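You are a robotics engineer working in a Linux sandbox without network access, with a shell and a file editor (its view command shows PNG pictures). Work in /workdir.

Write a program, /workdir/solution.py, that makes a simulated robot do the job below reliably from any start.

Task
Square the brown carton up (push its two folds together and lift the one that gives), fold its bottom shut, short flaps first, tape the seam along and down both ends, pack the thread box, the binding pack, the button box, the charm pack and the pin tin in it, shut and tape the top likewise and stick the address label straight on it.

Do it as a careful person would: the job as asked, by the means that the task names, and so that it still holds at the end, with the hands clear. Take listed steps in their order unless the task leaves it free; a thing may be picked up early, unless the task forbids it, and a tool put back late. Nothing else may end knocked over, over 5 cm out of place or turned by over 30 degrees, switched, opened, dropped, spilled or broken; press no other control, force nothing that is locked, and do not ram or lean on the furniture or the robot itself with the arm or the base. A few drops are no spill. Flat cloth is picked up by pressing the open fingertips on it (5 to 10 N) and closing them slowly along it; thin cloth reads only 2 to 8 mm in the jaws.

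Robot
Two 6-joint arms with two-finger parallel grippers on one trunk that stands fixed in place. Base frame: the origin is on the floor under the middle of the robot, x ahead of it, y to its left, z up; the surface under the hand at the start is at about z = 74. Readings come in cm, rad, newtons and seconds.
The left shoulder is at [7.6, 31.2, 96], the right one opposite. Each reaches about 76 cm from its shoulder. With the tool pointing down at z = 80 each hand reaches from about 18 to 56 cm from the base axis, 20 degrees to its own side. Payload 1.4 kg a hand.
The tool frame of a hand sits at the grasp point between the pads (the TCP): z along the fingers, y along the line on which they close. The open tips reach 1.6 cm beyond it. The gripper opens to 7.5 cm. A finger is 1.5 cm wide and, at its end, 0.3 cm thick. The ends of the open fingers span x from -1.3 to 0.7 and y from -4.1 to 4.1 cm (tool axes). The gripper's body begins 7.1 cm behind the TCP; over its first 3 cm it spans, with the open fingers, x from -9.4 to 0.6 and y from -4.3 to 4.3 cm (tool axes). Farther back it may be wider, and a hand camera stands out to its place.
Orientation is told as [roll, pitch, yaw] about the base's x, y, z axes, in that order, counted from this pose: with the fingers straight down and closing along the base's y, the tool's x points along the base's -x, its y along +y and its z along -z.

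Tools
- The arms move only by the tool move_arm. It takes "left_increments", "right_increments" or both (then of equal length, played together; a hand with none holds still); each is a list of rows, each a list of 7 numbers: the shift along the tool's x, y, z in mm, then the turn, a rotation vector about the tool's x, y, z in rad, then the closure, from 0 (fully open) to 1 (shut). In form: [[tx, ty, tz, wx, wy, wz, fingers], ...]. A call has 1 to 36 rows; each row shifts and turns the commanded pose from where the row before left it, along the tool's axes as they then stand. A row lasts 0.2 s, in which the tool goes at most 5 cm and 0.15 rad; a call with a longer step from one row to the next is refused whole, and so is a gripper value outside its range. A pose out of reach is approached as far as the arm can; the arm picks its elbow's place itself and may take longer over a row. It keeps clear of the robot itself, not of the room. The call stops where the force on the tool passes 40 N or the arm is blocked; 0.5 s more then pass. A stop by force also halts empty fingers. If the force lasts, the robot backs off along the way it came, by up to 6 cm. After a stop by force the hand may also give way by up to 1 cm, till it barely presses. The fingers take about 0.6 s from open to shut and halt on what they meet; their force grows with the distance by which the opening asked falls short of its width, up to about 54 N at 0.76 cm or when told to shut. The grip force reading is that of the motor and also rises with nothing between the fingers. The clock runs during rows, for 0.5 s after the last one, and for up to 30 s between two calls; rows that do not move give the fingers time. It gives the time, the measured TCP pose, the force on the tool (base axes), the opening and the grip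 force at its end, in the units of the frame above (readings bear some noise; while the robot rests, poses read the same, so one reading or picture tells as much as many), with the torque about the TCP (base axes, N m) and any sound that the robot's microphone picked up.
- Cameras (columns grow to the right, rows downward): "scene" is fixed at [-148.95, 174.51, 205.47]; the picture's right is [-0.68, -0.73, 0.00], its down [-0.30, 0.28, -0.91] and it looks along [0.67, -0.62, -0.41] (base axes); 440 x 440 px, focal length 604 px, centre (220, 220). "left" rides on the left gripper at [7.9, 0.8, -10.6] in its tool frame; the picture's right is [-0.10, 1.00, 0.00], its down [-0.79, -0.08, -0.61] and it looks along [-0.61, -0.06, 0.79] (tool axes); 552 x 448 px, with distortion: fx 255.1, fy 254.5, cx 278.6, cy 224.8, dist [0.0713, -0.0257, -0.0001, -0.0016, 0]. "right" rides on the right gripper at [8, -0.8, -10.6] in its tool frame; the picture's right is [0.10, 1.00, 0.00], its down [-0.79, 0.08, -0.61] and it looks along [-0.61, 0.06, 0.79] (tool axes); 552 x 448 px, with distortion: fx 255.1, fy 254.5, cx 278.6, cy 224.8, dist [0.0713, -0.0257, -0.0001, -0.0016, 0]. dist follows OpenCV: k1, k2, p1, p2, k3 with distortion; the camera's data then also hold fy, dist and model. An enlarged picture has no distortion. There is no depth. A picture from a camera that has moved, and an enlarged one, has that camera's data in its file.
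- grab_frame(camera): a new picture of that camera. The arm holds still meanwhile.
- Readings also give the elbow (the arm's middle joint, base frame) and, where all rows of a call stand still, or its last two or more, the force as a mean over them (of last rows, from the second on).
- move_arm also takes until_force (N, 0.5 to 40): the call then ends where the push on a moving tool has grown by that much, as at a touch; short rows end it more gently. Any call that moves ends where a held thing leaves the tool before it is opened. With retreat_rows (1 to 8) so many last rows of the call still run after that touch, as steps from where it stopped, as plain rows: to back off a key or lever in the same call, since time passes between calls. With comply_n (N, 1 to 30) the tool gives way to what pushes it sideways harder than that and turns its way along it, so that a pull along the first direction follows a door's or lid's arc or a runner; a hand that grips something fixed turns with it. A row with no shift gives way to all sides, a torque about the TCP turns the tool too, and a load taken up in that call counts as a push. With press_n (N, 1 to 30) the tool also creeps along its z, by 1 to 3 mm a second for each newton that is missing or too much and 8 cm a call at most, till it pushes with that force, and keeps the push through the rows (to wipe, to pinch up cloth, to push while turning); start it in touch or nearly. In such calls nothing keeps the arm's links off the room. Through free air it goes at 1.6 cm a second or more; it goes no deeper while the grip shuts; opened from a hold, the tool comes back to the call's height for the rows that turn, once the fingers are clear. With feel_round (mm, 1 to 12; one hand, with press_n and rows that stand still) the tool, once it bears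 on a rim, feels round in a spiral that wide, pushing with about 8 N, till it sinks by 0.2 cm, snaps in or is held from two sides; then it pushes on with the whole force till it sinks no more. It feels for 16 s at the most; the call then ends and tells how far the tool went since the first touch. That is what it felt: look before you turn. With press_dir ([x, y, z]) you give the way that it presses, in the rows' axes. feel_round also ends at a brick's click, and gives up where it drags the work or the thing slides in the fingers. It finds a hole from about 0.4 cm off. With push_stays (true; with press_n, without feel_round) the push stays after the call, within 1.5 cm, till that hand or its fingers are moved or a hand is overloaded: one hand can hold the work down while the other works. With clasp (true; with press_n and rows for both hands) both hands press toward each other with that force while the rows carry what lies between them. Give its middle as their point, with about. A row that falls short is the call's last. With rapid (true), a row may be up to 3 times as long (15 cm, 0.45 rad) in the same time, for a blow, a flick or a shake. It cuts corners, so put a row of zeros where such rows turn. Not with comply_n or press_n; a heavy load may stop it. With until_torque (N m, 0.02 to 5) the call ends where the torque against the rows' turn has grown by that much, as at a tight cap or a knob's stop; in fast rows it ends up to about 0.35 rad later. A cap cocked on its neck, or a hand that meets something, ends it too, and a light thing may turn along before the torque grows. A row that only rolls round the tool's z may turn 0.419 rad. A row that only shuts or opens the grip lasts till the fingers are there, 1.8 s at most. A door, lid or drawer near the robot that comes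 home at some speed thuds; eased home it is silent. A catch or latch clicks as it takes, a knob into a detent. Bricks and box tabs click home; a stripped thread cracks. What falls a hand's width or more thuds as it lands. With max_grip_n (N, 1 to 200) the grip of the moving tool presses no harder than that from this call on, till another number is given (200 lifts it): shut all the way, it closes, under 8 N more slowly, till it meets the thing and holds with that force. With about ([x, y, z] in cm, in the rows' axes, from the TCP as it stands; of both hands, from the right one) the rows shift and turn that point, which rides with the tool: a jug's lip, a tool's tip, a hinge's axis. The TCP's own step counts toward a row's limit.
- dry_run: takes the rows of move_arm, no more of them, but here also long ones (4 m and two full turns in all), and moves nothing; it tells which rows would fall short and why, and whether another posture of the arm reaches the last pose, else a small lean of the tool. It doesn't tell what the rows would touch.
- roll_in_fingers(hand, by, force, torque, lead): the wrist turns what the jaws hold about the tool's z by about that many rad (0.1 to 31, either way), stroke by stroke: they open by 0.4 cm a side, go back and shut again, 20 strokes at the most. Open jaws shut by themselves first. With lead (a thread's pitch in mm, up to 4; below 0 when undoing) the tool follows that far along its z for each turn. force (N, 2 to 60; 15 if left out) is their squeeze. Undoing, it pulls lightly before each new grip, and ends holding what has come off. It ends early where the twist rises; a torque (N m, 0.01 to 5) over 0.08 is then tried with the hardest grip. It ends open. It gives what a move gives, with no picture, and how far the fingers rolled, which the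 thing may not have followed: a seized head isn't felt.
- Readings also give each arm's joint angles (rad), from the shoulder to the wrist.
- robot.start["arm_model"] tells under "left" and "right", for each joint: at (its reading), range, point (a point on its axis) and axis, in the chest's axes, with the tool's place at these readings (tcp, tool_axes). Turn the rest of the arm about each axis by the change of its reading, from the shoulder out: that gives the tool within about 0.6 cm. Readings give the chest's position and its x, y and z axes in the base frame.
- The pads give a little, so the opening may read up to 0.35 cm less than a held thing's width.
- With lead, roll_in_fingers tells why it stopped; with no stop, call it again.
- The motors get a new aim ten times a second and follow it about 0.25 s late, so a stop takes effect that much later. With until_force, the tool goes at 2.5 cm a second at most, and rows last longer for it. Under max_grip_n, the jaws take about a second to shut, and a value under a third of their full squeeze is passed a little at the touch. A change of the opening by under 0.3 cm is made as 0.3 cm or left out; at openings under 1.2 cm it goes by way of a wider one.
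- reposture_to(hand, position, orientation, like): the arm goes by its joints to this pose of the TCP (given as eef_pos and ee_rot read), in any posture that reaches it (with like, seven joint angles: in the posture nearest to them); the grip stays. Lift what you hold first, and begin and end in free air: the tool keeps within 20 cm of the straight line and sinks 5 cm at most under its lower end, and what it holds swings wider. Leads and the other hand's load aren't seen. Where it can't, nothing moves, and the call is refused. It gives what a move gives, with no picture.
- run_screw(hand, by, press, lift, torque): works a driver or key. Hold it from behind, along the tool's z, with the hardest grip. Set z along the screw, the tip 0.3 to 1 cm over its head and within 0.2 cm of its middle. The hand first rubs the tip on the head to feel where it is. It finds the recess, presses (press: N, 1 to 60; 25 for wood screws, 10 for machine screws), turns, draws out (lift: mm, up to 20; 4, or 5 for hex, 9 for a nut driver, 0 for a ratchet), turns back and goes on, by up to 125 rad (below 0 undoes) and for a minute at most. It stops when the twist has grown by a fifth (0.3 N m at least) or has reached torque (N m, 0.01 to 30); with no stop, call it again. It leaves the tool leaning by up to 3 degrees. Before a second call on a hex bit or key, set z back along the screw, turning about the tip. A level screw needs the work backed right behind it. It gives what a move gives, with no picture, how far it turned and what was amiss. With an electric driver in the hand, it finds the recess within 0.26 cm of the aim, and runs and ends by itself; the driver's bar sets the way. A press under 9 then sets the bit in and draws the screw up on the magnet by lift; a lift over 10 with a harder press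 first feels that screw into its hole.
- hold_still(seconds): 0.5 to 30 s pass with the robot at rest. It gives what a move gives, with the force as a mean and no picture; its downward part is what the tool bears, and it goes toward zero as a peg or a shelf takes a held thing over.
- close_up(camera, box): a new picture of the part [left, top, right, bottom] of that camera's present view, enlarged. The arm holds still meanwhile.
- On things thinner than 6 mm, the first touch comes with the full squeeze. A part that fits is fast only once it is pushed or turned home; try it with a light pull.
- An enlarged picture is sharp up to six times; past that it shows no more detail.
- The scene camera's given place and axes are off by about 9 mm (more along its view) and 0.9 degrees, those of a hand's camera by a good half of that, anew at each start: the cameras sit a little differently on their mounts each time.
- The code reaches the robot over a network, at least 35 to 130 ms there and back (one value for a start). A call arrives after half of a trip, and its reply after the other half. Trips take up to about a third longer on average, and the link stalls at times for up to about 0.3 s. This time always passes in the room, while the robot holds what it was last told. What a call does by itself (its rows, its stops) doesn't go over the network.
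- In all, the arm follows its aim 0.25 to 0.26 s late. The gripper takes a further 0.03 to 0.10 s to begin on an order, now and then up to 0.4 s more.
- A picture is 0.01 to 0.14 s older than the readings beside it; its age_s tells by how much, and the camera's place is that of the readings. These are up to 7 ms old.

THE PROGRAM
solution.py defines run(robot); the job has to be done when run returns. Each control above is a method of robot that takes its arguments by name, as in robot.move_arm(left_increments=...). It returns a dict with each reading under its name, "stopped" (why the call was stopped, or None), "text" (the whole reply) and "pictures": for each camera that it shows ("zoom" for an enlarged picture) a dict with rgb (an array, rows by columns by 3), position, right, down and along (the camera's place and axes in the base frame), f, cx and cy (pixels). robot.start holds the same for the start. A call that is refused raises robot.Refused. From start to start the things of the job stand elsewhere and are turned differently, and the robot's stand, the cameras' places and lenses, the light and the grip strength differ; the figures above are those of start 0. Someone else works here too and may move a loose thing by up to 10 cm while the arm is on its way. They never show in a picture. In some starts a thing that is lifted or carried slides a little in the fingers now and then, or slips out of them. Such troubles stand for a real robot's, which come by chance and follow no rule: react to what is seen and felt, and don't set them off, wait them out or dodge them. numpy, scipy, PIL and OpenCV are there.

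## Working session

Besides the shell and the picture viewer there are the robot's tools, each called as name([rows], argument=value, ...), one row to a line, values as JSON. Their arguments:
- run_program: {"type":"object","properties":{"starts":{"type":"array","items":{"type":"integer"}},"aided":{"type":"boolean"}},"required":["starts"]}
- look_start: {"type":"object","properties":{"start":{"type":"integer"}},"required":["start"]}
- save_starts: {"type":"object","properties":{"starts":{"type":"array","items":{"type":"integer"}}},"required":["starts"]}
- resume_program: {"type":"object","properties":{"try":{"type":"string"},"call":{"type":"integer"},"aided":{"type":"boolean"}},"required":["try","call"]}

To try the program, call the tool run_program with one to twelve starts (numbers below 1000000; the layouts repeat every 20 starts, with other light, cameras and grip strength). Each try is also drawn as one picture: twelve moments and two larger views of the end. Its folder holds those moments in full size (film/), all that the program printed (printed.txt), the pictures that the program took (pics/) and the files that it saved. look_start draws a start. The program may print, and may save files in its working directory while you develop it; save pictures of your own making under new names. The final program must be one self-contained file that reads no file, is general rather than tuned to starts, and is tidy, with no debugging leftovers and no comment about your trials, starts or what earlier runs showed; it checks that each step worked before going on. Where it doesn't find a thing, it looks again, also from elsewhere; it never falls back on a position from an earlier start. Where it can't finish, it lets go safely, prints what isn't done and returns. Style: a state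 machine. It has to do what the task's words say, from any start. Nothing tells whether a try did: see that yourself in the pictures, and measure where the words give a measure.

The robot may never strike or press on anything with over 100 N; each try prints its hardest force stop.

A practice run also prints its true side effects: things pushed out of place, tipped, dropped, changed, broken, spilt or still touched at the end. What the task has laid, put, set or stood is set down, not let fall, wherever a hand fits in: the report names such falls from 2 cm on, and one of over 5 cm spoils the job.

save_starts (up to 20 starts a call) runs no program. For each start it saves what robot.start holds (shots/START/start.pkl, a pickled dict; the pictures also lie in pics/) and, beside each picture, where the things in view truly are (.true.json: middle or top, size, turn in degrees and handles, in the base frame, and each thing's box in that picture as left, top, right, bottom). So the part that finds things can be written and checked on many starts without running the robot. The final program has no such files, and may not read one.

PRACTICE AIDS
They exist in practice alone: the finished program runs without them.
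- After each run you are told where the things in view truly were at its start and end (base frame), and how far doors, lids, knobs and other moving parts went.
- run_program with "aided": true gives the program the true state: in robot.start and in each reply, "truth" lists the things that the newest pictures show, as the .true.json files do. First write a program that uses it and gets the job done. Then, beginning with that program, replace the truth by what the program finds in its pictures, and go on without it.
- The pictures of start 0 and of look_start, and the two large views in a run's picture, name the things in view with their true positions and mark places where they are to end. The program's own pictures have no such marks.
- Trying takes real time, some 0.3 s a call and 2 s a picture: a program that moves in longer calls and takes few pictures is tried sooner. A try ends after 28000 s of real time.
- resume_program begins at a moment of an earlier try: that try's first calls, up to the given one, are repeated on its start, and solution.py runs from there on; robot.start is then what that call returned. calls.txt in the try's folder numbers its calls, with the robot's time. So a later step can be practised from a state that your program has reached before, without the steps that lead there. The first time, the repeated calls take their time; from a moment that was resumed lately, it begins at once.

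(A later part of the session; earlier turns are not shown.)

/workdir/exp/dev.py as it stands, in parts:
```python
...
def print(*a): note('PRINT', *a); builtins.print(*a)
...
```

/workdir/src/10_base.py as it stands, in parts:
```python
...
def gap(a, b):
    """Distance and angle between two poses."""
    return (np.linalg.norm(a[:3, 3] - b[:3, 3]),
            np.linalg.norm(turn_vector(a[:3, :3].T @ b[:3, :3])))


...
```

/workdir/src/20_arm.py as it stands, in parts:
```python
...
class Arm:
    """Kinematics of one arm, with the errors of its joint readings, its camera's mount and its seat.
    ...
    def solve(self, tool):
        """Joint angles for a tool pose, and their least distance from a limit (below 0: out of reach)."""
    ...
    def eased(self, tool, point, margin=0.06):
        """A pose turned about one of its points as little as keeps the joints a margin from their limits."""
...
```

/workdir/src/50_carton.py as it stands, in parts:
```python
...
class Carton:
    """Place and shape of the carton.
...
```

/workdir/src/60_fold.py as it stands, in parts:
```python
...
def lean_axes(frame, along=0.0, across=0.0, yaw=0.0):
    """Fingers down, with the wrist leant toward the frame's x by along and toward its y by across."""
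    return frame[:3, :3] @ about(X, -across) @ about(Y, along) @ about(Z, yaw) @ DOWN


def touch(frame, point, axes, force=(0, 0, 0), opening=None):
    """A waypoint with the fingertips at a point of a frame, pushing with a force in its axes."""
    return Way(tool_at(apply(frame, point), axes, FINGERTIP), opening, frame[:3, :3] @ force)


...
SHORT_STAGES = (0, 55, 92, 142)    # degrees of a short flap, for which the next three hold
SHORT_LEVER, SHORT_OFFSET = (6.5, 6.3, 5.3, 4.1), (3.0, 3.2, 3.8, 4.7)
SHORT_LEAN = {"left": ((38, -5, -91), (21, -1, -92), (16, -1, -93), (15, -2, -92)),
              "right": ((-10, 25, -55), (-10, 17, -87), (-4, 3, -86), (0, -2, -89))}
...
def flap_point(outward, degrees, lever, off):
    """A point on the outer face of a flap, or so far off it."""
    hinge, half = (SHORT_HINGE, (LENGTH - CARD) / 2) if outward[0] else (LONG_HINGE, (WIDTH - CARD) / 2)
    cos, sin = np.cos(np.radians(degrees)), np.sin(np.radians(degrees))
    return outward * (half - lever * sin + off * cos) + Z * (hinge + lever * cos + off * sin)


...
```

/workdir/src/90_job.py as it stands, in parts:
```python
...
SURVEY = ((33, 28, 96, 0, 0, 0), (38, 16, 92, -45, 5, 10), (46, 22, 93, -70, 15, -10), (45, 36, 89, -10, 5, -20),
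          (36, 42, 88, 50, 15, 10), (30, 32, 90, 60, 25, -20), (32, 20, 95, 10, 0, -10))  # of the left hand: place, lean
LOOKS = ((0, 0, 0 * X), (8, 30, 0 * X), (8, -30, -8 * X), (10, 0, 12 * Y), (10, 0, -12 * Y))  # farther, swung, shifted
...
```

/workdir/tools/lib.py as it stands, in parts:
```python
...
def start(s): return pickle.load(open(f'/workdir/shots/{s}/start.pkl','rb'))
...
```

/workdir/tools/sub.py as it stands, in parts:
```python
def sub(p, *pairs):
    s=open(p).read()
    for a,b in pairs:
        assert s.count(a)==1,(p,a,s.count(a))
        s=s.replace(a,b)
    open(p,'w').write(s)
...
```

```bash
cd /workdir; cat exp/dev.py exp/truth.py; cat tools/b.sh tools/build.py; ls tools exp; ls
```

```text
# ======== dev helpers
import builtins, pickle, os, time
np.set_printoptions(precision=2, suppress=True, linewidth=220)
STATES = "park_gun inspect align square stand move_carton fold_short fold_long tape turn_over pack stick_label return_gun".split()
DRY = globals().get('DRY', False); DEV = {'shot': 0, 'truth': {}, 'rig': None}
def fmt(a):
    if isinstance(a, (float, np.floating)): return '%.2f' % a
    if isinstance(a, (tuple, list, np.ndarray)) and len(a) and all(isinstance(x, (int, float, np.number)) for x in a): return '(' + ' '.join('%.4g' % round(float(x), 2) for x in a) + ')'
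    return str(a)
def note(*a):
    r = DEV['rig'] and DEV['rig'].robot
    with open('log.txt', 'a') as f: builtins.print(*(['%d' % r.n] if r else []), *map(fmt, a), file=f)
def print(*a): note('PRINT', *a); builtins.print(*a)
class Spy:
    def __init__(s, robot): s._r = robot; s.start = robot.start; s.Refused = robot.Refused; s.n = 0; s.last = robot.start
    def __getattr__(s, name):
        f = getattr(s._r, name)
        def call(**k):
            r = f(**k); s.n += 1
            if r.get('truth') and r.get('pictures'): s.truth = {t['name']: t for t in r['truth']}; DEV['truth'].update(s.truth)
            if 'time_s' in r: s.last = r
            for line in r['text'].split('\n'):
                if line != 'heard: rip' and any(w in line for w in ('sound', 'heard', 'short', 'stopped', 'left the', 'slid', 'reach')): note('   !', line[:250])
            return r
        return call
_rig_init = Rig.__init__
def rig_init(self, robot):
    _rig_init(self, Spy(robot)); DEV['rig'] = self; DEV['scene'] = robot.start['pictures']['scene']
    DEV['truth'].update({t['name']: t for t in robot.start.get('truth') or []})
Rig.__init__ = rig_init
_look = Rig.look
def look(self, arm):
    if DRY: return None
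    self.robot.truth = {}; v = _look(self, arm); v.truth = self.robot.truth; v.call = self.robot.n; v.tool = arm.now(); return v
Rig.look = look
def keep(kind, views, **more):
    if DRY: return
    os.makedirs('k', exist_ok=True); out = []
    for v in views:
        d = {k: x for k, x in v.__dict__.items() if k not in ('arm', 'rgb') and not k.startswith('_') and k not in ('tones', 'clear')}; d['side'] = v.arm.side; d['png'] = cv2.imencode('.png', v.rgb)[1]; out.append(d)
    pickle.dump(dict(views=out, **more), open('k/%03d_%s.pkl' % (DEV['rig'].robot.n, kind), 'wb'))
def shot(tag, centre=(42, -9, 84), size=24):
    if DRY: return
    v = View(DEV['scene']); c = np.array(centre, float); uv = v.project(c); h = min(220, max(37, v.focal[0] * size / np.linalg.norm(c - v.eye))); uv = np.clip(uv, h, 440 - h)
    r = DEV['rig'].robot.close_up(camera='scene', box=[int(uv[0] - h), int(uv[1] - h), int(uv[0] + h), int(uv[1] + h)])
    os.makedirs('s', exist_ok=True); cv2.imwrite('s/%03d_%s.png' % (DEV['rig'].robot.n, tag), r['pictures']['zoom']['rgb'][..., ::-1])
def seen(views):
    T = {}
    for v in views: T.update(getattr(v, 'truth', None) or {})
    return T
def true_carton(T, guess):
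    """(Carton, residual) that fits the truth's plates, in the symmetry nearest to the guess"""
    P = {n[13:] or 'front wall': t for n, t in T.items() if n.startswith('brown carton') and 'inside' not in n}
    if len(P) < 3: return None, 99
    best = None; wall = next((t['now'] if 'back' not in n else 180 - t['now'] for n, t in P.items() if n.endswith('wall') and 'now' in t), 90 - abs(guess.shear))
    for names, sign in ((('left', 'right', 'front', 'back'), 1), (('right', 'left', 'back', 'front'), 1), (('right', 'left', 'front', 'back'), -1), (('left', 'right', 'back', 'front'), -1)):
        ends = ('bottom', 'top')[::sign]; fl = [[P.get('%s %s flap' % (n, e), {}).get('now', g) for n, g in zip(names, gs)] for e, gs in zip(ends, (guess.flaps, guess.under))]
        keys = ['%s wall' % n for n in names] + ['%s %s flap' % (n, e) for e in ends for n in names]; idx = [i for i, k in enumerate(keys) if k in P]; C = np.array([P[keys[i]]['centre'] for i in idx])
        for lying in (guess.lying, not guess.lying):
            make = lambda p: Carton(p, lying, sign * (90 - wall), *fl)
            B = np.array([b[0][:3, 3] for b in make((0, 0, 0)).blocks()])[idx]; b, c = B - B.mean(0), C - C.mean(0)
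            a = np.degrees(np.arctan2(np.sum(b[:, 0] * c[:, 1] - b[:, 1] * c[:, 0]), np.sum(b[:, :2] * c[:, :2]))); t = C.mean(0) - about(Z, a) @ B.mean(0)
            res = np.abs(B @ about(Z, a).T + (t[0], t[1], 0) - C).max(); a = guess.place[2] + wrap(a - guess.place[2])
            cost = res + abs(a - guess.place[2]) / 100 + np.abs(np.array(fl[1]) - guess.under).max() / 100
            if best is None or cost < best[0]: best = (cost, make((t[0], t[1], a)), res)
    return best[1], best[2]
def tell(c): return '%s %s sh %.0f fl %s un %s' % ('lying' if c.lying else 'stands', fmt(c.place), c.shear, fmt(c.flaps.round()), fmt(c.under.round()))
def true_flat(t, guess, turns=1, offset=0):
    a = t['yaw'] + offset
    if guess is not None: a = heading(guess) + wrap(a - heading(guess), 360 / turns)
    return flat_pose(*t['centre'], a)
_travel = Rig.travel
def travel_dev(self, arm, way, speed):
    t0 = time.process_time(); ok = _travel(self, arm, way, speed); dt = time.process_time() - t0
    if not ok:
        def parts(tool):
            tool = arm.eased(tool, way.point); S = body(arm, tool, arm.opening)
            if S is None: return 'unreachable'
            o = self.other(arm); B = body(o, o.eased(o.goal, o.point), o.opening)
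            D = {k: round(float(distance_to_blocks(S, b)), 1) for k, b in {**self.things, 'room': FURNITURE}.items()}
            return {k: d for k, d in D.items() if d < 3}, B is not None and round(float(distance_between(S, B)), 1)
        note('   no way', arm.name, '%.1fs' % dt, 'from', parts(arm.goal), 'to', parts(way.tool))
    return ok
Rig.travel = travel_dev
def checkpoint(job):
    rig = job.rig; st = dict(arms=[a.__dict__ for a in rig.arms], things={k: [tuple(b) for b in v] for k, v in rig.things.items()}, mat=rig.calibration.mat, scene=DEV['scene'] | {'rgb': np.zeros((440, 440, 3), np.uint8)}, n=rig.robot.n, truth=DEV['truth'], off=DEV.get('off'),
        job={k: (v.__dict__ if isinstance(v, Carton) else [GOODS.index(g) for g in v] if k == 'goods' else v) for k, v in job.__dict__.items() if k != 'rig'})
    os.makedirs('cp', exist_ok=True); data = pickle.dumps(st); assert b'__main__' not in data; open('cp/%d.pkl' % rig.robot.n, 'wb').write(data)
def resume(robot):
    import base64, zlib
    st = pickle.loads(zlib.decompress(base64.b64decode(STATE))); rig = Rig.__new__(Rig); rig.robot = Spy(robot); rig.robot.n = st['n']; DEV.update(truth=st['truth'], off=st['off'], rig=rig, scene=st['scene'])
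    rig.left, rig.right = rig.arms = Arm.__new__(Arm), Arm.__new__(Arm)
    for a, d in zip(rig.arms, st['arms']): a.__dict__.update(d)
    rig.calibration = Calibration(rig.arms); rig.calibration.mat = st['mat']; rig.calibration.settled = True; rig.things = {k: [Block(*b) for b in v] for k, v in st['things'].items()}; rig.random = np.random.default_rng(0)
    if DRY: robot.cmd = {a.name: a.command for a in rig.arms}; robot.op = {a.name: a.opening for a in rig.arms}
    job = Job.__new__(Job); job.__dict__.update(st['job']); job.rig = rig; DEV['job'] = job; job.goods = [GOODS[i] for i in job.goods]
    for k, v in st['job'].items():
        if isinstance(v, dict) and 'lying' in v: c = Carton.__new__(Carton); c.__dict__.update(v); setattr(job, k, c)
    return job
def wrap_state(name):
    f = getattr(Job, name)
    def state(self):
        if name != 'survey': checkpoint(self)
        return f(self)
    state.__name__ = name; setattr(Job, name, state)
for _n in STATES: wrap_state(_n)
_settle = Calibration.settle
def settle(self, views):
    keep('survey', views, arms=[a.__dict__ for a in self.arms], mat=self.mat); ok = _settle(self, views)
    note('settle', ok, ''.join('-' if v.grid is None else 'x' if np.abs(self.miss(v) / self.NOISE).max() > 4 else 'o' for v in views)); return ok
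Calibration.settle = settle
_run = run
def run(robot):
    try: _run(robot)
    except Exception:
        import traceback; note(traceback.format_exc()); builtins.print('Error:', traceback.format_exc()[-300:])
TRUE = {'tape gun': 'red tape gun'}
DEV['off'] = np.zeros(3)
_fit_carton = fit_carton
def fit_carton(sight, guess, reach, turn_by):
    if DRY: return (guess.but(place=DEV.get('place', guess.place)) if len(sight) > 2 else guess), (99, 1.0)
    c, q = _fit_carton(sight, guess, reach, turn_by); t, res = true_carton(seen(sight.views), guess)
    keep('carton', sight.views, guess=guess.__dict__, true=t and t.__dict__, res=res, found=c.__dict__)
    if t and len(sight.views) > 6: DEV['off'] = np.r_[(c.place - t.place)[:2], 0]; note('frame off', DEV['off'])
    note('carton', tell(c), 'q', q, *(('| err', c.place - t.place - DEV['off'], 'sh %.0f' % (c.shear - t.shear), (c.flaps - t.flaps).round(), 'res', res) if t else ()))
    return c, q
if DRY: Sight = lambda views, *a: views
_find = Thing.find
def find(self, views, centre=(0, 0), reach=np.inf, screens=(), ground=0.0):
    name = TRUE.get(self.name, self.name)
    if DRY: return true_flat(DEV['truth'][name], None, 1, 90 * (self is LABEL)) if len(views) > 2 else DEV['job'].places[self.name]
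    global note; keepnote = note; said = []; note = lambda *a: said.extend(a)
    try: f = _find(self, views, centre, reach, screens, ground)
    finally: note = keepnote
    t = seen(views).get(name); e = None if f is None or not t else np.r_[f[:3, 3] - t['centre'] - DEV['off'], wrap(heading(f) - t['yaw'] - 90 * (self is LABEL), 360 / self.turns) * (self.turns < 9)]
    odd = f is None or e is None or np.abs(e / (.35, .35, .2, 2.5)).max() > 1
    if len(views) < 6 and (odd or self in (GUN, LABEL)): keep('find', views, name=self.name, centre=centre, reach=reach, ground=ground)
    if odd or self in (GUN, LABEL): note(*said, 'NONE' if f is None else '', 'err', e, *(('true', t['centre'], t['yaw'], 'tilt', t['tilt']) if odd and t else ()))
    return f
Thing.find = find
_init = Job.__init__
def init(self, robot): _init(self, robot); DEV['job'] = self
Job.__init__ = init
def spy_on(tag, arm, name, own):
    """look and log where a held thing is in the hand"""
    if DRY: return
    v = DEV['rig'].look(arm); t = v.truth.get(name); keep(tag, [v], name=name, own=own)
    if t: F = arm.now() @ own; note('   held', tag, name, 'off', F[:3, :3].T @ (np.array(t['centre']) + DEV['off'] - F[:3, 3]), 'tilt', t['tilt'], 'yaw', wrap(t['yaw'] - heading(F), 90), arm.opening)
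_take_good = take_good
def take_good(rig, good, tool): _take_good(rig, good, tool); spy_on('lifted', rig.left, good.name, inverse(good.grip()))
_put_good = put_good
def put_good(rig, good, carton):
    go0 = rig.go
    def go(*a, **k): go0(*a, **k); spy_on('entry', rig.left, good.name, inverse(good.grip()))
    rig.go = go
    try: _put_good(rig, good, carton)
    finally: del rig.go
    if DRY: return
    v = rig.look(rig.left); keep('inside', [v], carton=carton.__dict__, name=good.name); c, res = true_carton(v.truth, carton); K = (c if res < 1 else carton).frame
    note('   inside', *[g.name.split()[0] + fmt(np.r_[apply(inverse(K), t['centre']), wrap(t['yaw'] - heading(K), 180), t['tilt']].round(1)) for g in GOODS for t in [v.truth.get(g.name)] if t and t['centre'][1] < 4], 'moved', K[:3, 3] + DEV['off'] - carton.frame[:3, 3])
_take_gun = take_gun
def take_gun(rig, frame, grip): _take_gun(rig, frame, grip); spy_on('gunup', rig.right, 'red tape gun', inverse(grip))
_lay_gun = lay_gun
def lay_gun(rig, frame, grip):
    go0 = rig.go
    def go(*a, **k): go0(*a, **k); spy_on('gundown', rig.right, 'red tape gun', inverse(grip))
    rig.go = go
    try: _lay_gun(rig, frame, grip)
    finally: del rig.go
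_press_label = press_label
def press_label(rig, frame):
    _press_label(rig, frame)
    if DRY: return
    shot('label', frame[:3, 3], 16); t = DEV['truth']['address label']; note('   label', apply(inverse(frame), t['centre'] + DEV['off']), wrap(t['yaw'] + 90 - heading(frame)), t['foot_top_z'])
#!/bin/bash
cd /workdir && python3 tools/build.py "$@" && python3 tools/dry.py > /tmp/dry.txt 2>&1; grep WARN /tmp/dry.txt | cut -c1-200 | tail -${N:-12}; grep -v WARN /tmp/dry.txt | grep -vE '^ +[~^]+$' | grep -E -A1 'in run|^Trouble|Error|dry ok' | cut -c1-220 | tail -5
import sys,glob,re,os,base64,zlib
src=''.join(open(f).read() for f in sorted(glob.glob('/workdir/src/*.py')))
extra=sys.argv[1:]
if extra: src+=''.join(open(f).read() for f in ['/workdir/exp/dev.py']+extra)
else: src=re.sub(r'(?m)^ *note\(.*\n','',src)
src=src.rstrip()+'\n'
if os.environ.get('CP'):
    run,n=os.environ['CP'].split(':'); f=glob.glob(f'/workdir/runs/{run}*/cp/{n}.pkl')[0]
    src+='\nSTATE=%r\n'%base64.b64encode(zlib.compress(open(f,'rb').read()))
compile(src,'solution.py','exec')
open('/workdir/solution.py','w').write(src)
exp:
common.py
core0.py
dev.py
e1.py
e10.py
e11.py
e12.py
e13.py
e14.py
e15.py
e16.py
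e17.py
e18.py
e19.py
e2.py
e20.py
e21.py
e22.py
e23.py
e24.py
e25.py
e26.py
e27.py
e28.py
e29.py
e3.py
e30.py
e31.py
e32.py
e4.py
e5.py
e6.py
e7.py
e8.py
e9.py
fitcal.py
fitcal2.py
grid0.py
kin0.py
old
p1.py
p2.py
s1.py
s10.py
s11.py
s12.py
s13.py
s14.py
s15.py
s16.py
s17.py
s18.py
s19.py
s2.py
s20.py
s21.py
s22.py
s23.py
s24.py
s25.py
s26.py
s27.py
s28.py
s3.py
s30.py
s4.py
s5.py
s9.py
truth.py

tools:
b.sh
build.py
clear.py
dry.py
kv.py
last.sh
leg.py
lib.py
mont.py
ortho.py
sub.py
exp
pics
runs
shots
solution.py
src
start0
tools
v
```

```bash
cd /workdir && cat tools/lib.py tools/dry.py exp/s30.py /tmp/t9.py tools/last.sh tools/kv.py tools/sub.py; ls runs | tail -8; nproc; df -h . | tail -1
```

```text
import glob,pickle,sys,os,time,json
for _f in sorted(glob.glob('/workdir/src/*.py')): exec(compile(open(_f).read(),_f,'exec'))
np.set_printoptions(precision=2,suppress=True,linewidth=220)
def start(s): return pickle.load(open(f'/workdir/shots/{s}/start.pkl','rb'))
def loadview(f):
    v=View.__new__(View); v.__dict__.update(pickle.load(open(f,'rb'))); return v
def ortho(v,x0,x1,y0,y1,z,res=30,grid=1):
    xs=np.arange(x0,x1,1/res); ys=np.arange(y1,y0,-1/res); P=np.stack([*np.meshgrid(xs,ys),np.full((len(ys),len(xs)),z)],-1)
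    uv=v.project(P).astype(np.float32); im=cv2.remap(v.rgb,uv[...,0],uv[...,1],cv2.INTER_CUBIC)[...,::-1].copy()
    for x in np.arange(np.ceil(x0),x1,grid):
        cv2.putText(im,'%g'%x,(int((x-x0)*res)-8,12),0,.35,(0,255,255))
        for y in np.arange(np.ceil(y0),y1,grid): cv2.circle(im,(int(round((x-x0)*res)),int(round((y1-y)*res))),1,(0,255,255),-1)
    for y in np.arange(np.ceil(y0),y1,grid): cv2.putText(im,'%g'%y,(0,int((y1-y)*res)+4),0,.35,(0,255,255))
    return im
def lastrun(): return max(glob.glob('/workdir/runs/*/'),key=os.path.getmtime)
def probe(arm,tool,op=0,blocks=()):
    q,m=arm.solve(tool); S=body(arm,tool,op)
    return f'{arm.name[0]} q{q} m{m:.2f}'+('' if S is None else f' furn {distance_to_blocks(S,FURNITURE):.1f}'+''.join(f' {distance_to_blocks(S,b):.1f}' for b in blocks))
def plane(v,F,u0,u1,w0,w1,res=30,axes=(0,1),off=0):
    us=np.arange(u0,u1,1/res); ws=np.arange(w1,w0,-1/res); U,W=np.meshgrid(us,ws); P=np.full(U.shape+(3,),float(off)); P[...,axes[0]]=U; P[...,axes[1]]=W
    uv=v.project(apply(F,P)).astype(np.float32); im=cv2.remap(v.rgb,uv[...,0],uv[...,1],cv2.INTER_CUBIC)[...,::-1].copy()
    for x in np.arange(np.ceil(u0),u1):
        cv2.putText(im,'%g'%x,(int((x-u0)*res)-8,12),0,.35,(0,255,255))
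        for y in np.arange(np.ceil(w0),w1): cv2.circle(im,(int(round((x-u0)*res)),int(round((w1-y)*res))),1,(255,255,0),-1)
    for y in np.arange(np.ceil(w0),w1): cv2.putText(im,'%g'%y,(0,int((w1-y)*res)+4),0,.35,(0,255,255))
    return im
def kept(f,arms=None):
    d=pickle.load(open(f,'rb')); out=[]
    for e in d['views']:
        v=View.__new__(View); v.__dict__.update(e); v.rgb=cv2.imdecode(v.png,1)
        if arms:
            v.arm=arms[0 if v.side>0 else 1]
            if hasattr(v.arm,'cal'): v.arm.cal.refresh(v)
        out.append(v)
    d['views']=out; return d
def arms_of(run):
    st=pickle.load(open(min(glob.glob(run+'/cp/*.pkl'),key=lambda f:int(os.path.basename(f)[:-4])),'rb')); A=[]
    for d in st['arms']: a=Arm.__new__(Arm); a.__dict__.update(d); A.append(a)
    return A,st['mat']

def fresh_survey(run):
    f=sorted(glob.glob(run+'/k/*survey.pkl'))
    if f: d=pickle.load(open(f[-1],'rb')); A=[]; mat=d['mat']; [A.append(Arm.__new__(Arm)) or A[-1].__dict__.update(x) for x in d['arms']]
    else: A,mat=arms_of(run); f=sorted(glob.glob(run+'/k/*carton.pkl'))[:1]
    for a in A: a.adjust(np.zeros(18))
    cal=Calibration(A); cal.mat=np.array([mat[0],0,0]); return A,cal,kept(f[-1],A)['views']
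def run_arms(run,fresh=False):
    """arms with a calibration made anew from the survey (cached)"""
    f=run+'/cal.pkl'; A,cal,V=fresh_survey(run)
    if os.path.exists(f) and not fresh:
        E,C,cal.mat=pickle.load(open(f,'rb')); cal.settled=True
        for a,e,c in zip(A,E,C): a.adjust(e); a.mat_colour=c
    else:
        if not cal.settle(V): print('NOT SETTLED',run)
        pickle.dump(([a.errors for a in A],[a.mat_colour for a in A],cal.mat),open(f,'wb'))
    for a in A: a.cal=cal
    return A
def draw(v,blocks,sc=1,col=(0,0,255)):
    im=cv2.resize(v.rgb[...,::-1],None,fx=sc,fy=sc,interpolation=cv2.INTER_CUBIC); P=contour(v,blocks)[0]
    for p in (v.project(outline(blocks)[P])+.5)*sc: cv2.circle(im,(int(p[0]),int(p[1])),1,col,-1)
    return im
def sheet(ims,cols,f='/workdir/v/a.png'):
    ims=list(ims); ims+=[ims[0]*0]*(-len(ims)%cols); cv2.imwrite(f,np.vstack([np.hstack(ims[i:i+cols]) for i in range(0,len(ims),cols)]))

def carton_of(d): c=Carton.__new__(Carton); c.__dict__.update(d); return c
def tell(c): return '%s %s sh %.0f fl %s'%('L' if c.lying else 'S',c.place.round(1),c.shear,c.flaps.round())

def note(*a): SAID[:]=a
SAID=[]
THINGS={t.name:t for t in (GUN,LABEL,BOARD,*GOODS)}
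"""kinematics-only run of solution.py"""
import glob,json,pickle,sys,os,numpy as np
os.makedirs('/tmp/dry',exist_ok=True); os.chdir('/tmp/dry')
if os.path.exists('log.txt'): os.remove('log.txt')
G={'DRY':True}; exec(compile(open('/workdir/solution.py').read(),'solution.py','exec'),G); G['DRY']=True
from scipy.spatial.transform import Rotation
class Fake:
    class Refused(Exception): pass
    def __init__(s):
        n=os.environ.get('S','16'); s.start=pickle.load(open(f'/workdir/shots/{n}/start.pkl','rb')); s.start['truth']=[t for k in('13',n) for f in glob.glob(f'/workdir/shots/{k}/pics/*.true.json') for t in json.load(open(f))['things']]; s.arms={n:G['Arm'](n,s.start) for n in('left','right')}
        s.cmd={n:a.read for n,a in s.arms.items()}; s.op={n:7.5 for n in s.arms}; s.t=0; s.worst={}
    def reply(s):
        r={'text':'','stopped':None,'time_s':round(s.t,1),'pictures':{}}
        for n,a in s.arms.items():
            q,m=a.solve(a.seat@s.cmd[n]); r[n+'_joint angles']=np.insert(q,2,0); r[n+'_eef_pos']=s.cmd[n][:3,3]
            r[n+'_ee_rot']=Rotation.from_matrix(s.cmd[n][:3,:3]@G['DOWN']).as_euler('xyz'); r[n+'_opening']=s.op[n]; r[n+'_wrist_force']=[0,0,0]; r[n+'_grasp_force']=0; r[n+'_torque']=[0,0,0]
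        return r
    def move_arm(s,**k):
        for n in s.arms:
            for row in k.get(n+'_increments',[]):
                s.cmd[n]=s.cmd[n]@G['pose'](np.array(row[:3])/10,G['turn'](row[3:6])); s.op[n]=7.5*(1-row[6])
        s.t+=0.5+0.2*max(len(k.get(n+'_increments',[])) for n in s.arms); return s.reply()
    def hold_still(s,seconds): s.t+=seconds; return s.reply()
rows0=G['Rig'].rows; SEEN={}
def rows(self,arm,ways,counts):
    r=rows0(self,arm,ways,counts); SEEN[arm.name]=r[1]; return r
G['Rig'].rows=rows; move0=G['Rig'].move
def move(self,paths,*a,**k):
    SEEN.clear(); before={x.name:(None,x.goal,None,x.closure) for x in self.arms}; r=move0(self,paths,*a,**k); n=max(len(v) for v in SEEN.values()); w={}
    room={**{k:v for k,v in self.things.items() if k!='carton' and sys._getframe(1).f_code.co_name!='grip' and k.split()[-1] not in sys._getframe(1).f_code.co_name and 'good' not in sys._getframe(1).f_code.co_name},'plate':G['FURNITURE'][1:3],'board':G['FURNITURE'][3:]}
    for i in range(n):
        S={}
        for x in self.arms:
            st=SEEN[x.name][i] if x.name in SEEN else before[x.name]; E=x.eased(st[1],x.point); S[x.name]=G['body'](x,E,7.5*(1-st[3])); m=(6-np.degrees(G['gap'](E,st[1])[1]))/10
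            if x.name in SEEN:
                w[x.name+' eased6']=min(w.get(x.name+' eased6',9),m*10)
                if S[x.name] is not None:
                    for key,b in room.items(): w[x.name+' '+key]=min(w.get(x.name+' '+key,9),G['distance_to_blocks'](S[x.name],b))
                    if 'carton' in self.things and sys._getframe(1).f_code.co_name=='travel':
                        T=S[x.name]; T=T[np.linalg.norm(T[:,:3]-st[1][:3,3],axis=1)>5.5]; w[x.name+' carton']=min(w.get(x.name+' carton',9),G['distance_to_blocks'](T,self.things['carton'])+.4)
        if all(v is not None for v in S.values()): w['arms']=min(w.get('arms',9),G['distance_between'](S['left'],S['right'])-.5)
    for i in range(n):
        C=[G['body'](x,x.seat@(SEEN[x.name][i][0] if x.name in SEEN else x.command),7.5*(1-x.closure)) for x in self.arms]
        if all(c is not None for c in C):
            n0=len(self.right.cargo); R=np.delete(C[1],np.s_[len(C[1])-17-n0:len(C[1])-17],0)
            w['links-4']=min(w.get('links-4',9),G['distance_between'](C[0][-13:],R)-4,G['distance_between'](C[0],R[-13:])-4)
    if sys._getframe(1).f_code.co_name!='travel':
        for k,v in w.items():
            if v<G.setdefault('WORST',{}).get(k,(9,))[0]: G['WORST'][k]=(round(float(v),1),next(f.function for f in __import__('inspect').stack()[1:] if f.function not in('insist','grip','roll','lift_off')))
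    bad={k:round(float(v),1) for k,v in w.items() if v<0.6}
    if bad:
        import traceback; print('WARN',[(f.name,f.lineno) for f in traceback.extract_stack()[:-1] if f.filename=='solution.py'][-2:],bad)
    return r
G['Rig'].move=move
now0=G['Arm'].now; G['Arm'].now=lambda a: a.goal if hasattr(a,'goal') else now0(a)
G['Calibration'].settle=lambda s,v:True
grip0=G['Rig'].grip
def grip(self,o,**k):
    r=grip0(self,o,**k); import inspect; fr=inspect.stack()[1]
    if fr.function=='take_gun': self.right.opening=2.2
    if fr.function=='take_good': self.left.opening=fr.frame.f_locals['good'].size[1]
    return r
G['Rig'].grip=grip
f=Fake()
if 'true_carton' in G: G['DEV']['place']=G['true_carton']({t['name']:t for fn in glob.glob('/workdir/shots/%s/pics/*.true.json'%os.environ.get('S','16')) for t in json.load(open(fn))['things']},G['Carton'](G['FLAT_PLACE'],True,88))[0].place
G['run'](f); print('dry ok, t=%.0f'%f.t)
def run(robot):
    job=Job(robot); job.visits[SQUARING,5,'survey']=1; job.survey(); job.put(GUN,GUN_PARK)
    for under in (OPEN,SHUT):
      for pl in eval(os.environ['PL']):
        globals()['WORST']={}; job.expect(Carton(pl,False,under=under)); out=''
        try:
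            for st in eval(os.environ.get('ST','("fold_short","fold_long","tape")')):
                if st=='tape': job.expect(job.carton.but(flaps=(88,88,50,50)))
                getattr(job,st)()
        except Trouble as t:
            out='TROUBLE %s %s'%(st,t); job.rig.right.hold(None); job.put(GUN,GUN_PARK)
            for a in job.rig.arms: a.goal=rest_pose(a); a.command=inverse(a.seat)@a.goal; a.push=np.zeros(3); robot.cmd[a.name]=a.command
        builtins.print('RES',under[0],pl,{k:v for k,v in WORST.items() if v[0]<(4 if 'eased' in k else 1.2)},out)
exec(open('/workdir/tools/lib.py').read())
A,cal,V=fresh_survey(sys.argv[1]); print(np.degrees(cal.mat[0]))
def show():
    for i,v in enumerate(V):
        if v.grid is not None: m=cal.miss(v); print(i,v.arm.name[0],np.degrees(m[:3]),m[3:])
show(); print(cal.settle(V)); show()
for a in A: print(np.degrees(a.offsets),np.degrees(a.mount[:3]),a.mount[3:],a.errors[15:])
#!/bin/bash
# usage: last.sh [cols scale] : show log of the last run and montage of its shots
D=$(ls -td /workdir/runs/*/ | head -1); echo $D
cut -c1-${W:-260} $D/log.txt | ${FILTER:-cat}; tail -5 $D/printed.txt
ls $D/s/*.png >/dev/null 2>&1 && python3 /workdir/tools/mont.py /workdir/v/a.png ${1:-5} ${2:-0.8} $(ls $D/s/*.png)
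# kv.py cols scale files[:index] -> v/a.png
exec(open('/workdir/tools/lib.py').read())
cols,sc=int(sys.argv[1]),float(sys.argv[2]); ims=[]
for a in sys.argv[3:]:
    f,_,i=a.partition(':'); V=kept(f)['views']
    for k,v in enumerate(V):
        if i and str(k) not in i.split(','): continue
        im=cv2.resize(v.rgb[:380,:,::-1],None,fx=sc,fy=sc,interpolation=cv2.INTER_AREA); cv2.putText(im,'%s %s:%d'%(f.split('/')[-3][4:],os.path.basename(f)[:-4],k),(2,10),0,.38,(0,255,255)); ims.append(im)
ims+=[ims[0]*0]*(-len(ims)%cols)
cv2.imwrite('/workdir/v/a.png',np.vstack([np.hstack(ims[i:i+cols]) for i in range(0,len(ims),cols)]))
def sub(p, *pairs):
    s=open(p).read()
    for a,b in pairs:
        assert s.count(a)==1,(p,a,s.count(a))
        s=s.replace(a,b)
    open(p,'w').write(s)
def swap(p, a, b, new):
    s=open(p).read(); i=s.index(a); j=s.index(b,i) if b else len(s); open(p,'w').write(s[:i]+new+s[j:])
061_start12
061_start2
061_start3
061_start9
062_start0
062_start12
062_start2
062_start9
2
/dev/vda        252G  3.2G   79G   4% /
```

```bash
cd /workdir && python3 tools/kv.py 4 0.5 $(ls runs/062_start12/k/*survey.pkl | tail -1); ls runs/062_start12/k runs/062_start2/k | head -30; cat runs/062_start12/log.txt
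```

```text
runs/062_start12/k:
021_survey.pkl

runs/062_start2/k:
021_carton.pkl
021_survey.pkl
023_find.pkl
029_gunup.pkl
031_gundown.pkl
040_carton.pkl
058_carton.pkl
076_carton.pkl
092_carton.pkl
114_carton.pkl
155_carton.pkl
157_find.pkl
163_gunup.pkl
0 STATE 0 5 survey 1
21 settle False x-xxx-xxxxxxx-
21 PRINT Trouble in survey: the mat's grid does not show clearly.
21 PRINT Not done: square the carton; shut and tape its bottom; pack it; shut and tape its top; stick the label on; put the gun back
```

View /workdir/v/a.png

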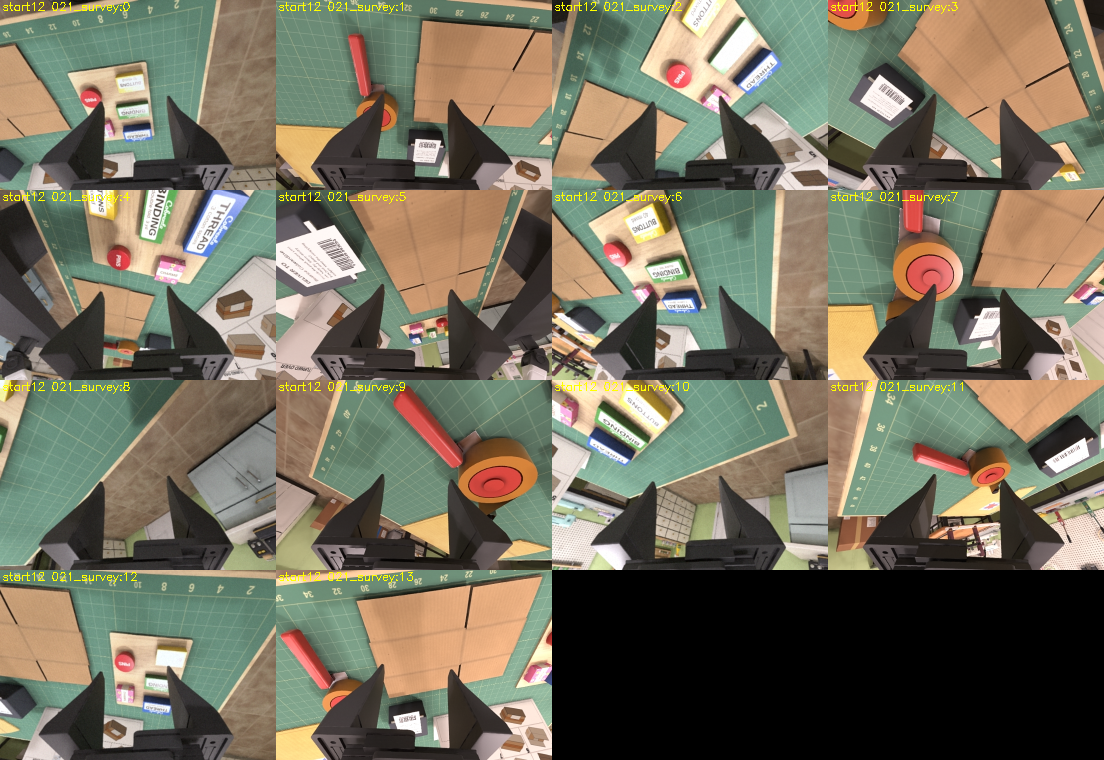

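```bash
cd /workdir && python3 - <<'E'
exec(open('tools/sub.py').read())
sub('src/90_job.py',
('''(32, 20, 95, 10, 0, -10))  # of the left hand: place, lean''','''(34, 46, 92, 10, 0, -10), (42, 48, 90, -20, 10, 0),
          (32, 20, 95, 10, 0, -10))  # of the left hand: place, lean'''))
E
time PL="[(x,y,h) for x in (41.6,42.6,43.6) for y in (-8.8,) for h in (146,149,152)]" N=0 tools/b.sh exp/truth.py exp/s30.py; grep RES /tmp/dry.txt | cut -c1-330
```

```text
dry ok, t=3950
RES 0.0 (41.6, -8.8, 146) {'links-4': (1.1, 'near_half'), 'right plate': (-0.6, 'near_half')} 
RES 0.0 (41.6, -8.8, 149) {'right plate': (-0.6, 'near_half')} 
RES 0.0 (41.6, -8.8, 152) {'left eased6': (3.8, 'fold_short_flaps'), 'right eased6': (3.6, 'fold_short_flaps'), 'links-4': (0.6, 'fold_short_flaps'), 'right plate': (0.3, 'near_half')} 
RES 0.0 (42.6, -8.8, 146) {'links-4': (0.9, 'near_half'), 'right plate': (0.4, 'near_half')} 
RES 0.0 (42.6, -8.8, 149) {'right eased6': (3.2, 'fold_short_flaps'), 'links-4': (1.1, 'fold_short_flaps'), 'right plate': (0.4, 'near_half')} 
RES 0.0 (42.6, -8.8, 152) {'right eased6': (-22.3, 'fold_short_flaps'), 'links-4': (0.3, 'fold_short_flaps'), 'right plate': (1.1, 'near_half')} 
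RES 0.0 (43.6, -8.8, 146) {'right eased6': (2.8, 'fold_short_flaps'), 'links-4': (0.9, 'cut')} 
RES 0.0 (43.6, -8.8, 149) {'right eased6': (-16.8, 'fold_short_flaps'), 'links-4': (0.9, 'fold_short_flaps')} 
RES 0.0 (43.6, -8.8, 152) {'right eased6': (-22.4, 'fold_short_flaps'), 'links-4': (0.1, 'fold_short_flaps')} 
RES 90.0 (41.6, -8.8, 146) {'right plate': (-0.6, 'near_half')} 
RES 90.0 (41.6, -8.8, 149) {'right plate': (-0.6, 'near_half')} 
RES 90.0 (41.6, -8.8, 152) {'left eased6': (3.8, 'fold_short_flaps'), 'right plate': (0.3, 'near_half')} 
RES 90.0 (42.6, -8.8, 146) {'links-4': (1.0, 'near_half'), 'right plate': (0.4, 'near_half')} 
RES 90.0 (42.6, -8.8, 149) {'right plate': (0.4, 'near_half')} 
RES 90.0 (42.6, -8.8, 152) {'right plate': (1.1, 'near_half')} 
RES 90.0 (43.6, -8.8, 146) {'links-4': (0.5, 'near_half')} 
RES 90.0 (43.6, -8.8, 149) {} 
RES 90.0 (43.6, -8.8, 152) {} 
real	0m56.106s
user	0m56.184s
sys	0m0.119s
```

```bash
cd /workdir && grep -l -i "short" exp/s*.py; cat > /tmp/t1.py <<'E'
exec(open('/workdir/tools/lib.py').read())
A=[Arm(n,start(16)) for n in('left','right')]
for pl in ((44,-8.8,145),(44,-8.8,150),(45,-8.8,151)):
  c=Carton(pl,False); print(pl)
  for deg in (0,10,22,45,68,88,105,125,144):
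    o=[]
    for arm in A:
        outward=arm.side*X
        lever, offset, *lean = (np.interp(deg, SHORT_STAGES, column) for column in (SHORT_LEVER, SHORT_OFFSET, *zip(*SHORT_LEAN[arm.name])))
        w=touch(c.frame, flap_point(outward, deg, lever, .4) + offset * Y, lean_axes(c.frame, *lean))
        q,m=arm.solve(w.tool); o.append('%s %.2f e%.0f'%(q,m,np.degrees(gap(arm.eased(w.tool,w.point),w.tool)[1])))
    print(deg,*o)
print(A[1].limits.T)
E
python3 /tmp/t1.py
```

```text
exp/s14.py
exp/s30.py
(44, -8.8, 145)
0 [ 0.85 -0.    1.99  0.5   1.64  1.81] 0.25 e0 [ 0.17  0.74  0.78  1.46  1.14 -1.4 ] 0.08 e0
10 [0.84 0.08 1.88 0.59 1.63 1.79] 0.27 e0 [ 0.19  0.74  0.77  1.47  1.16 -1.28] 0.06 e0
22 [0.83 0.18 1.74 0.69 1.63 1.77] 0.28 e0 [ 0.21  0.74  0.78  1.48  1.18 -1.13] 0.06 e0
45 [0.82 0.37 1.48 0.88 1.62 1.75] 0.31 e0 [ 0.25  0.74  0.83  1.46  1.23 -0.86] 0.08 e0
68 [0.82 0.51 1.34 0.97 1.61 1.74] 0.32 e0 [ 0.3   0.76  0.87  1.44  1.33 -0.72] 0.09 e0
88 [0.82 0.56 1.32 0.98 1.6  1.73] 0.33 e0 [ 0.35  0.84  0.82  1.48  1.45 -0.68] 0.05 e0
105 [0.83 0.57 1.37 0.94 1.6  1.74] 0.32 e0 [ 0.36  0.87  0.83  1.46  1.51 -0.66] 0.07 e0
125 [0.84 0.54 1.46 0.88 1.59 1.76] 0.30 e0 [ 0.35  0.9   0.83  1.44  1.55 -0.64] 0.09 e0
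144 [0.85 0.51 1.55 0.83 1.59 1.78] 0.28 e0 [ 0.34  0.95  0.78  1.46  1.59 -0.64] 0.08 e0
(44, -8.8, 150)
0 [0.92 0.02 1.97 0.52 1.73 1.93] 0.13 e0 [ 0.17  0.87  0.53  1.6   1.12 -1.49] -0.07 e11
10 [0.9  0.09 1.86 0.6  1.71 1.91] 0.15 e0 [ 0.2   0.86  0.54  1.61  1.14 -1.37] -0.07 e6
22 [0.88 0.19 1.72 0.71 1.69 1.89] 0.17 e0 [ 0.22  0.85  0.58  1.6   1.17 -1.22] -0.06 e2
45 [0.86 0.38 1.47 0.9  1.67 1.86] 0.20 e0 [ 0.26  0.82  0.68  1.55  1.22 -0.95] -0.02 e2
68 [0.85 0.52 1.32 0.99 1.65 1.84] 0.22 e0 [ 0.31  0.83  0.76  1.51  1.32 -0.8 ] 0.02 e1
88 [0.85 0.57 1.3  1.   1.63 1.84] 0.22 e0 [ 0.36  0.89  0.73  1.53  1.45 -0.76] 0.01 e1
105 [0.85 0.58 1.36 0.95 1.63 1.85] 0.21 e0 [ 0.37  0.91  0.76  1.5   1.51 -0.74] 0.03 e1
125 [0.87 0.55 1.44 0.89 1.62 1.87] 0.19 e0 [ 0.36  0.94  0.75  1.48  1.55 -0.72] 0.06 e0
144 [0.88 0.52 1.52 0.85 1.62 1.89] 0.17 e0 [ 0.35  0.99  0.7   1.49  1.59 -0.71] 0.04 e0
(45, -8.8, 151)
0 [0.9  0.05 1.94 0.52 1.74 1.93] 0.13 e0 [ 0.17  0.91  0.19  1.62  1.12 -1.51] -0.30 e23
10 [0.89 0.12 1.83 0.61 1.72 1.91] 0.15 e0 [ 0.19  0.9   0.21  1.63  1.14 -1.39] -0.28 e23
22 [0.87 0.22 1.69 0.71 1.7  1.89] 0.17 e0 [ 0.22  0.91  0.27  1.64  1.17 -1.24] -0.22 e17
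45 [0.84 0.41 1.43 0.91 1.67 1.86] 0.19 e0 [ 0.26  0.93  0.43  1.64  1.21 -0.97] -0.11 e6
68 [0.83 0.55 1.28 1.   1.65 1.85] 0.21 e0 [ 0.31  0.93  0.57  1.6   1.32 -0.82] -0.06 e2
88 [0.83 0.61 1.25 1.02 1.63 1.84] 0.22 e0 [ 0.35  0.99  0.54  1.62  1.45 -0.78] -0.08 e3
105 [0.84 0.61 1.31 0.97 1.63 1.85] 0.20 e0 [ 0.36  1.    0.58  1.58  1.51 -0.76] -0.05 e2
125 [0.85 0.58 1.4  0.91 1.62 1.88] 0.18 e0 [ 0.36  1.04  0.57  1.56  1.55 -0.74] -0.03 e2
144 [0.87 0.55 1.48 0.86 1.62 1.9 ] 0.16 e0 [ 0.35  1.1   0.47  1.59  1.59 -0.74] -0.06 e2
[[-2.58 -1.54  0.49 -1.54  0.03 -2.06]
 [ 3.02  2.06  3.05  1.54  3.11  2.06]]
```

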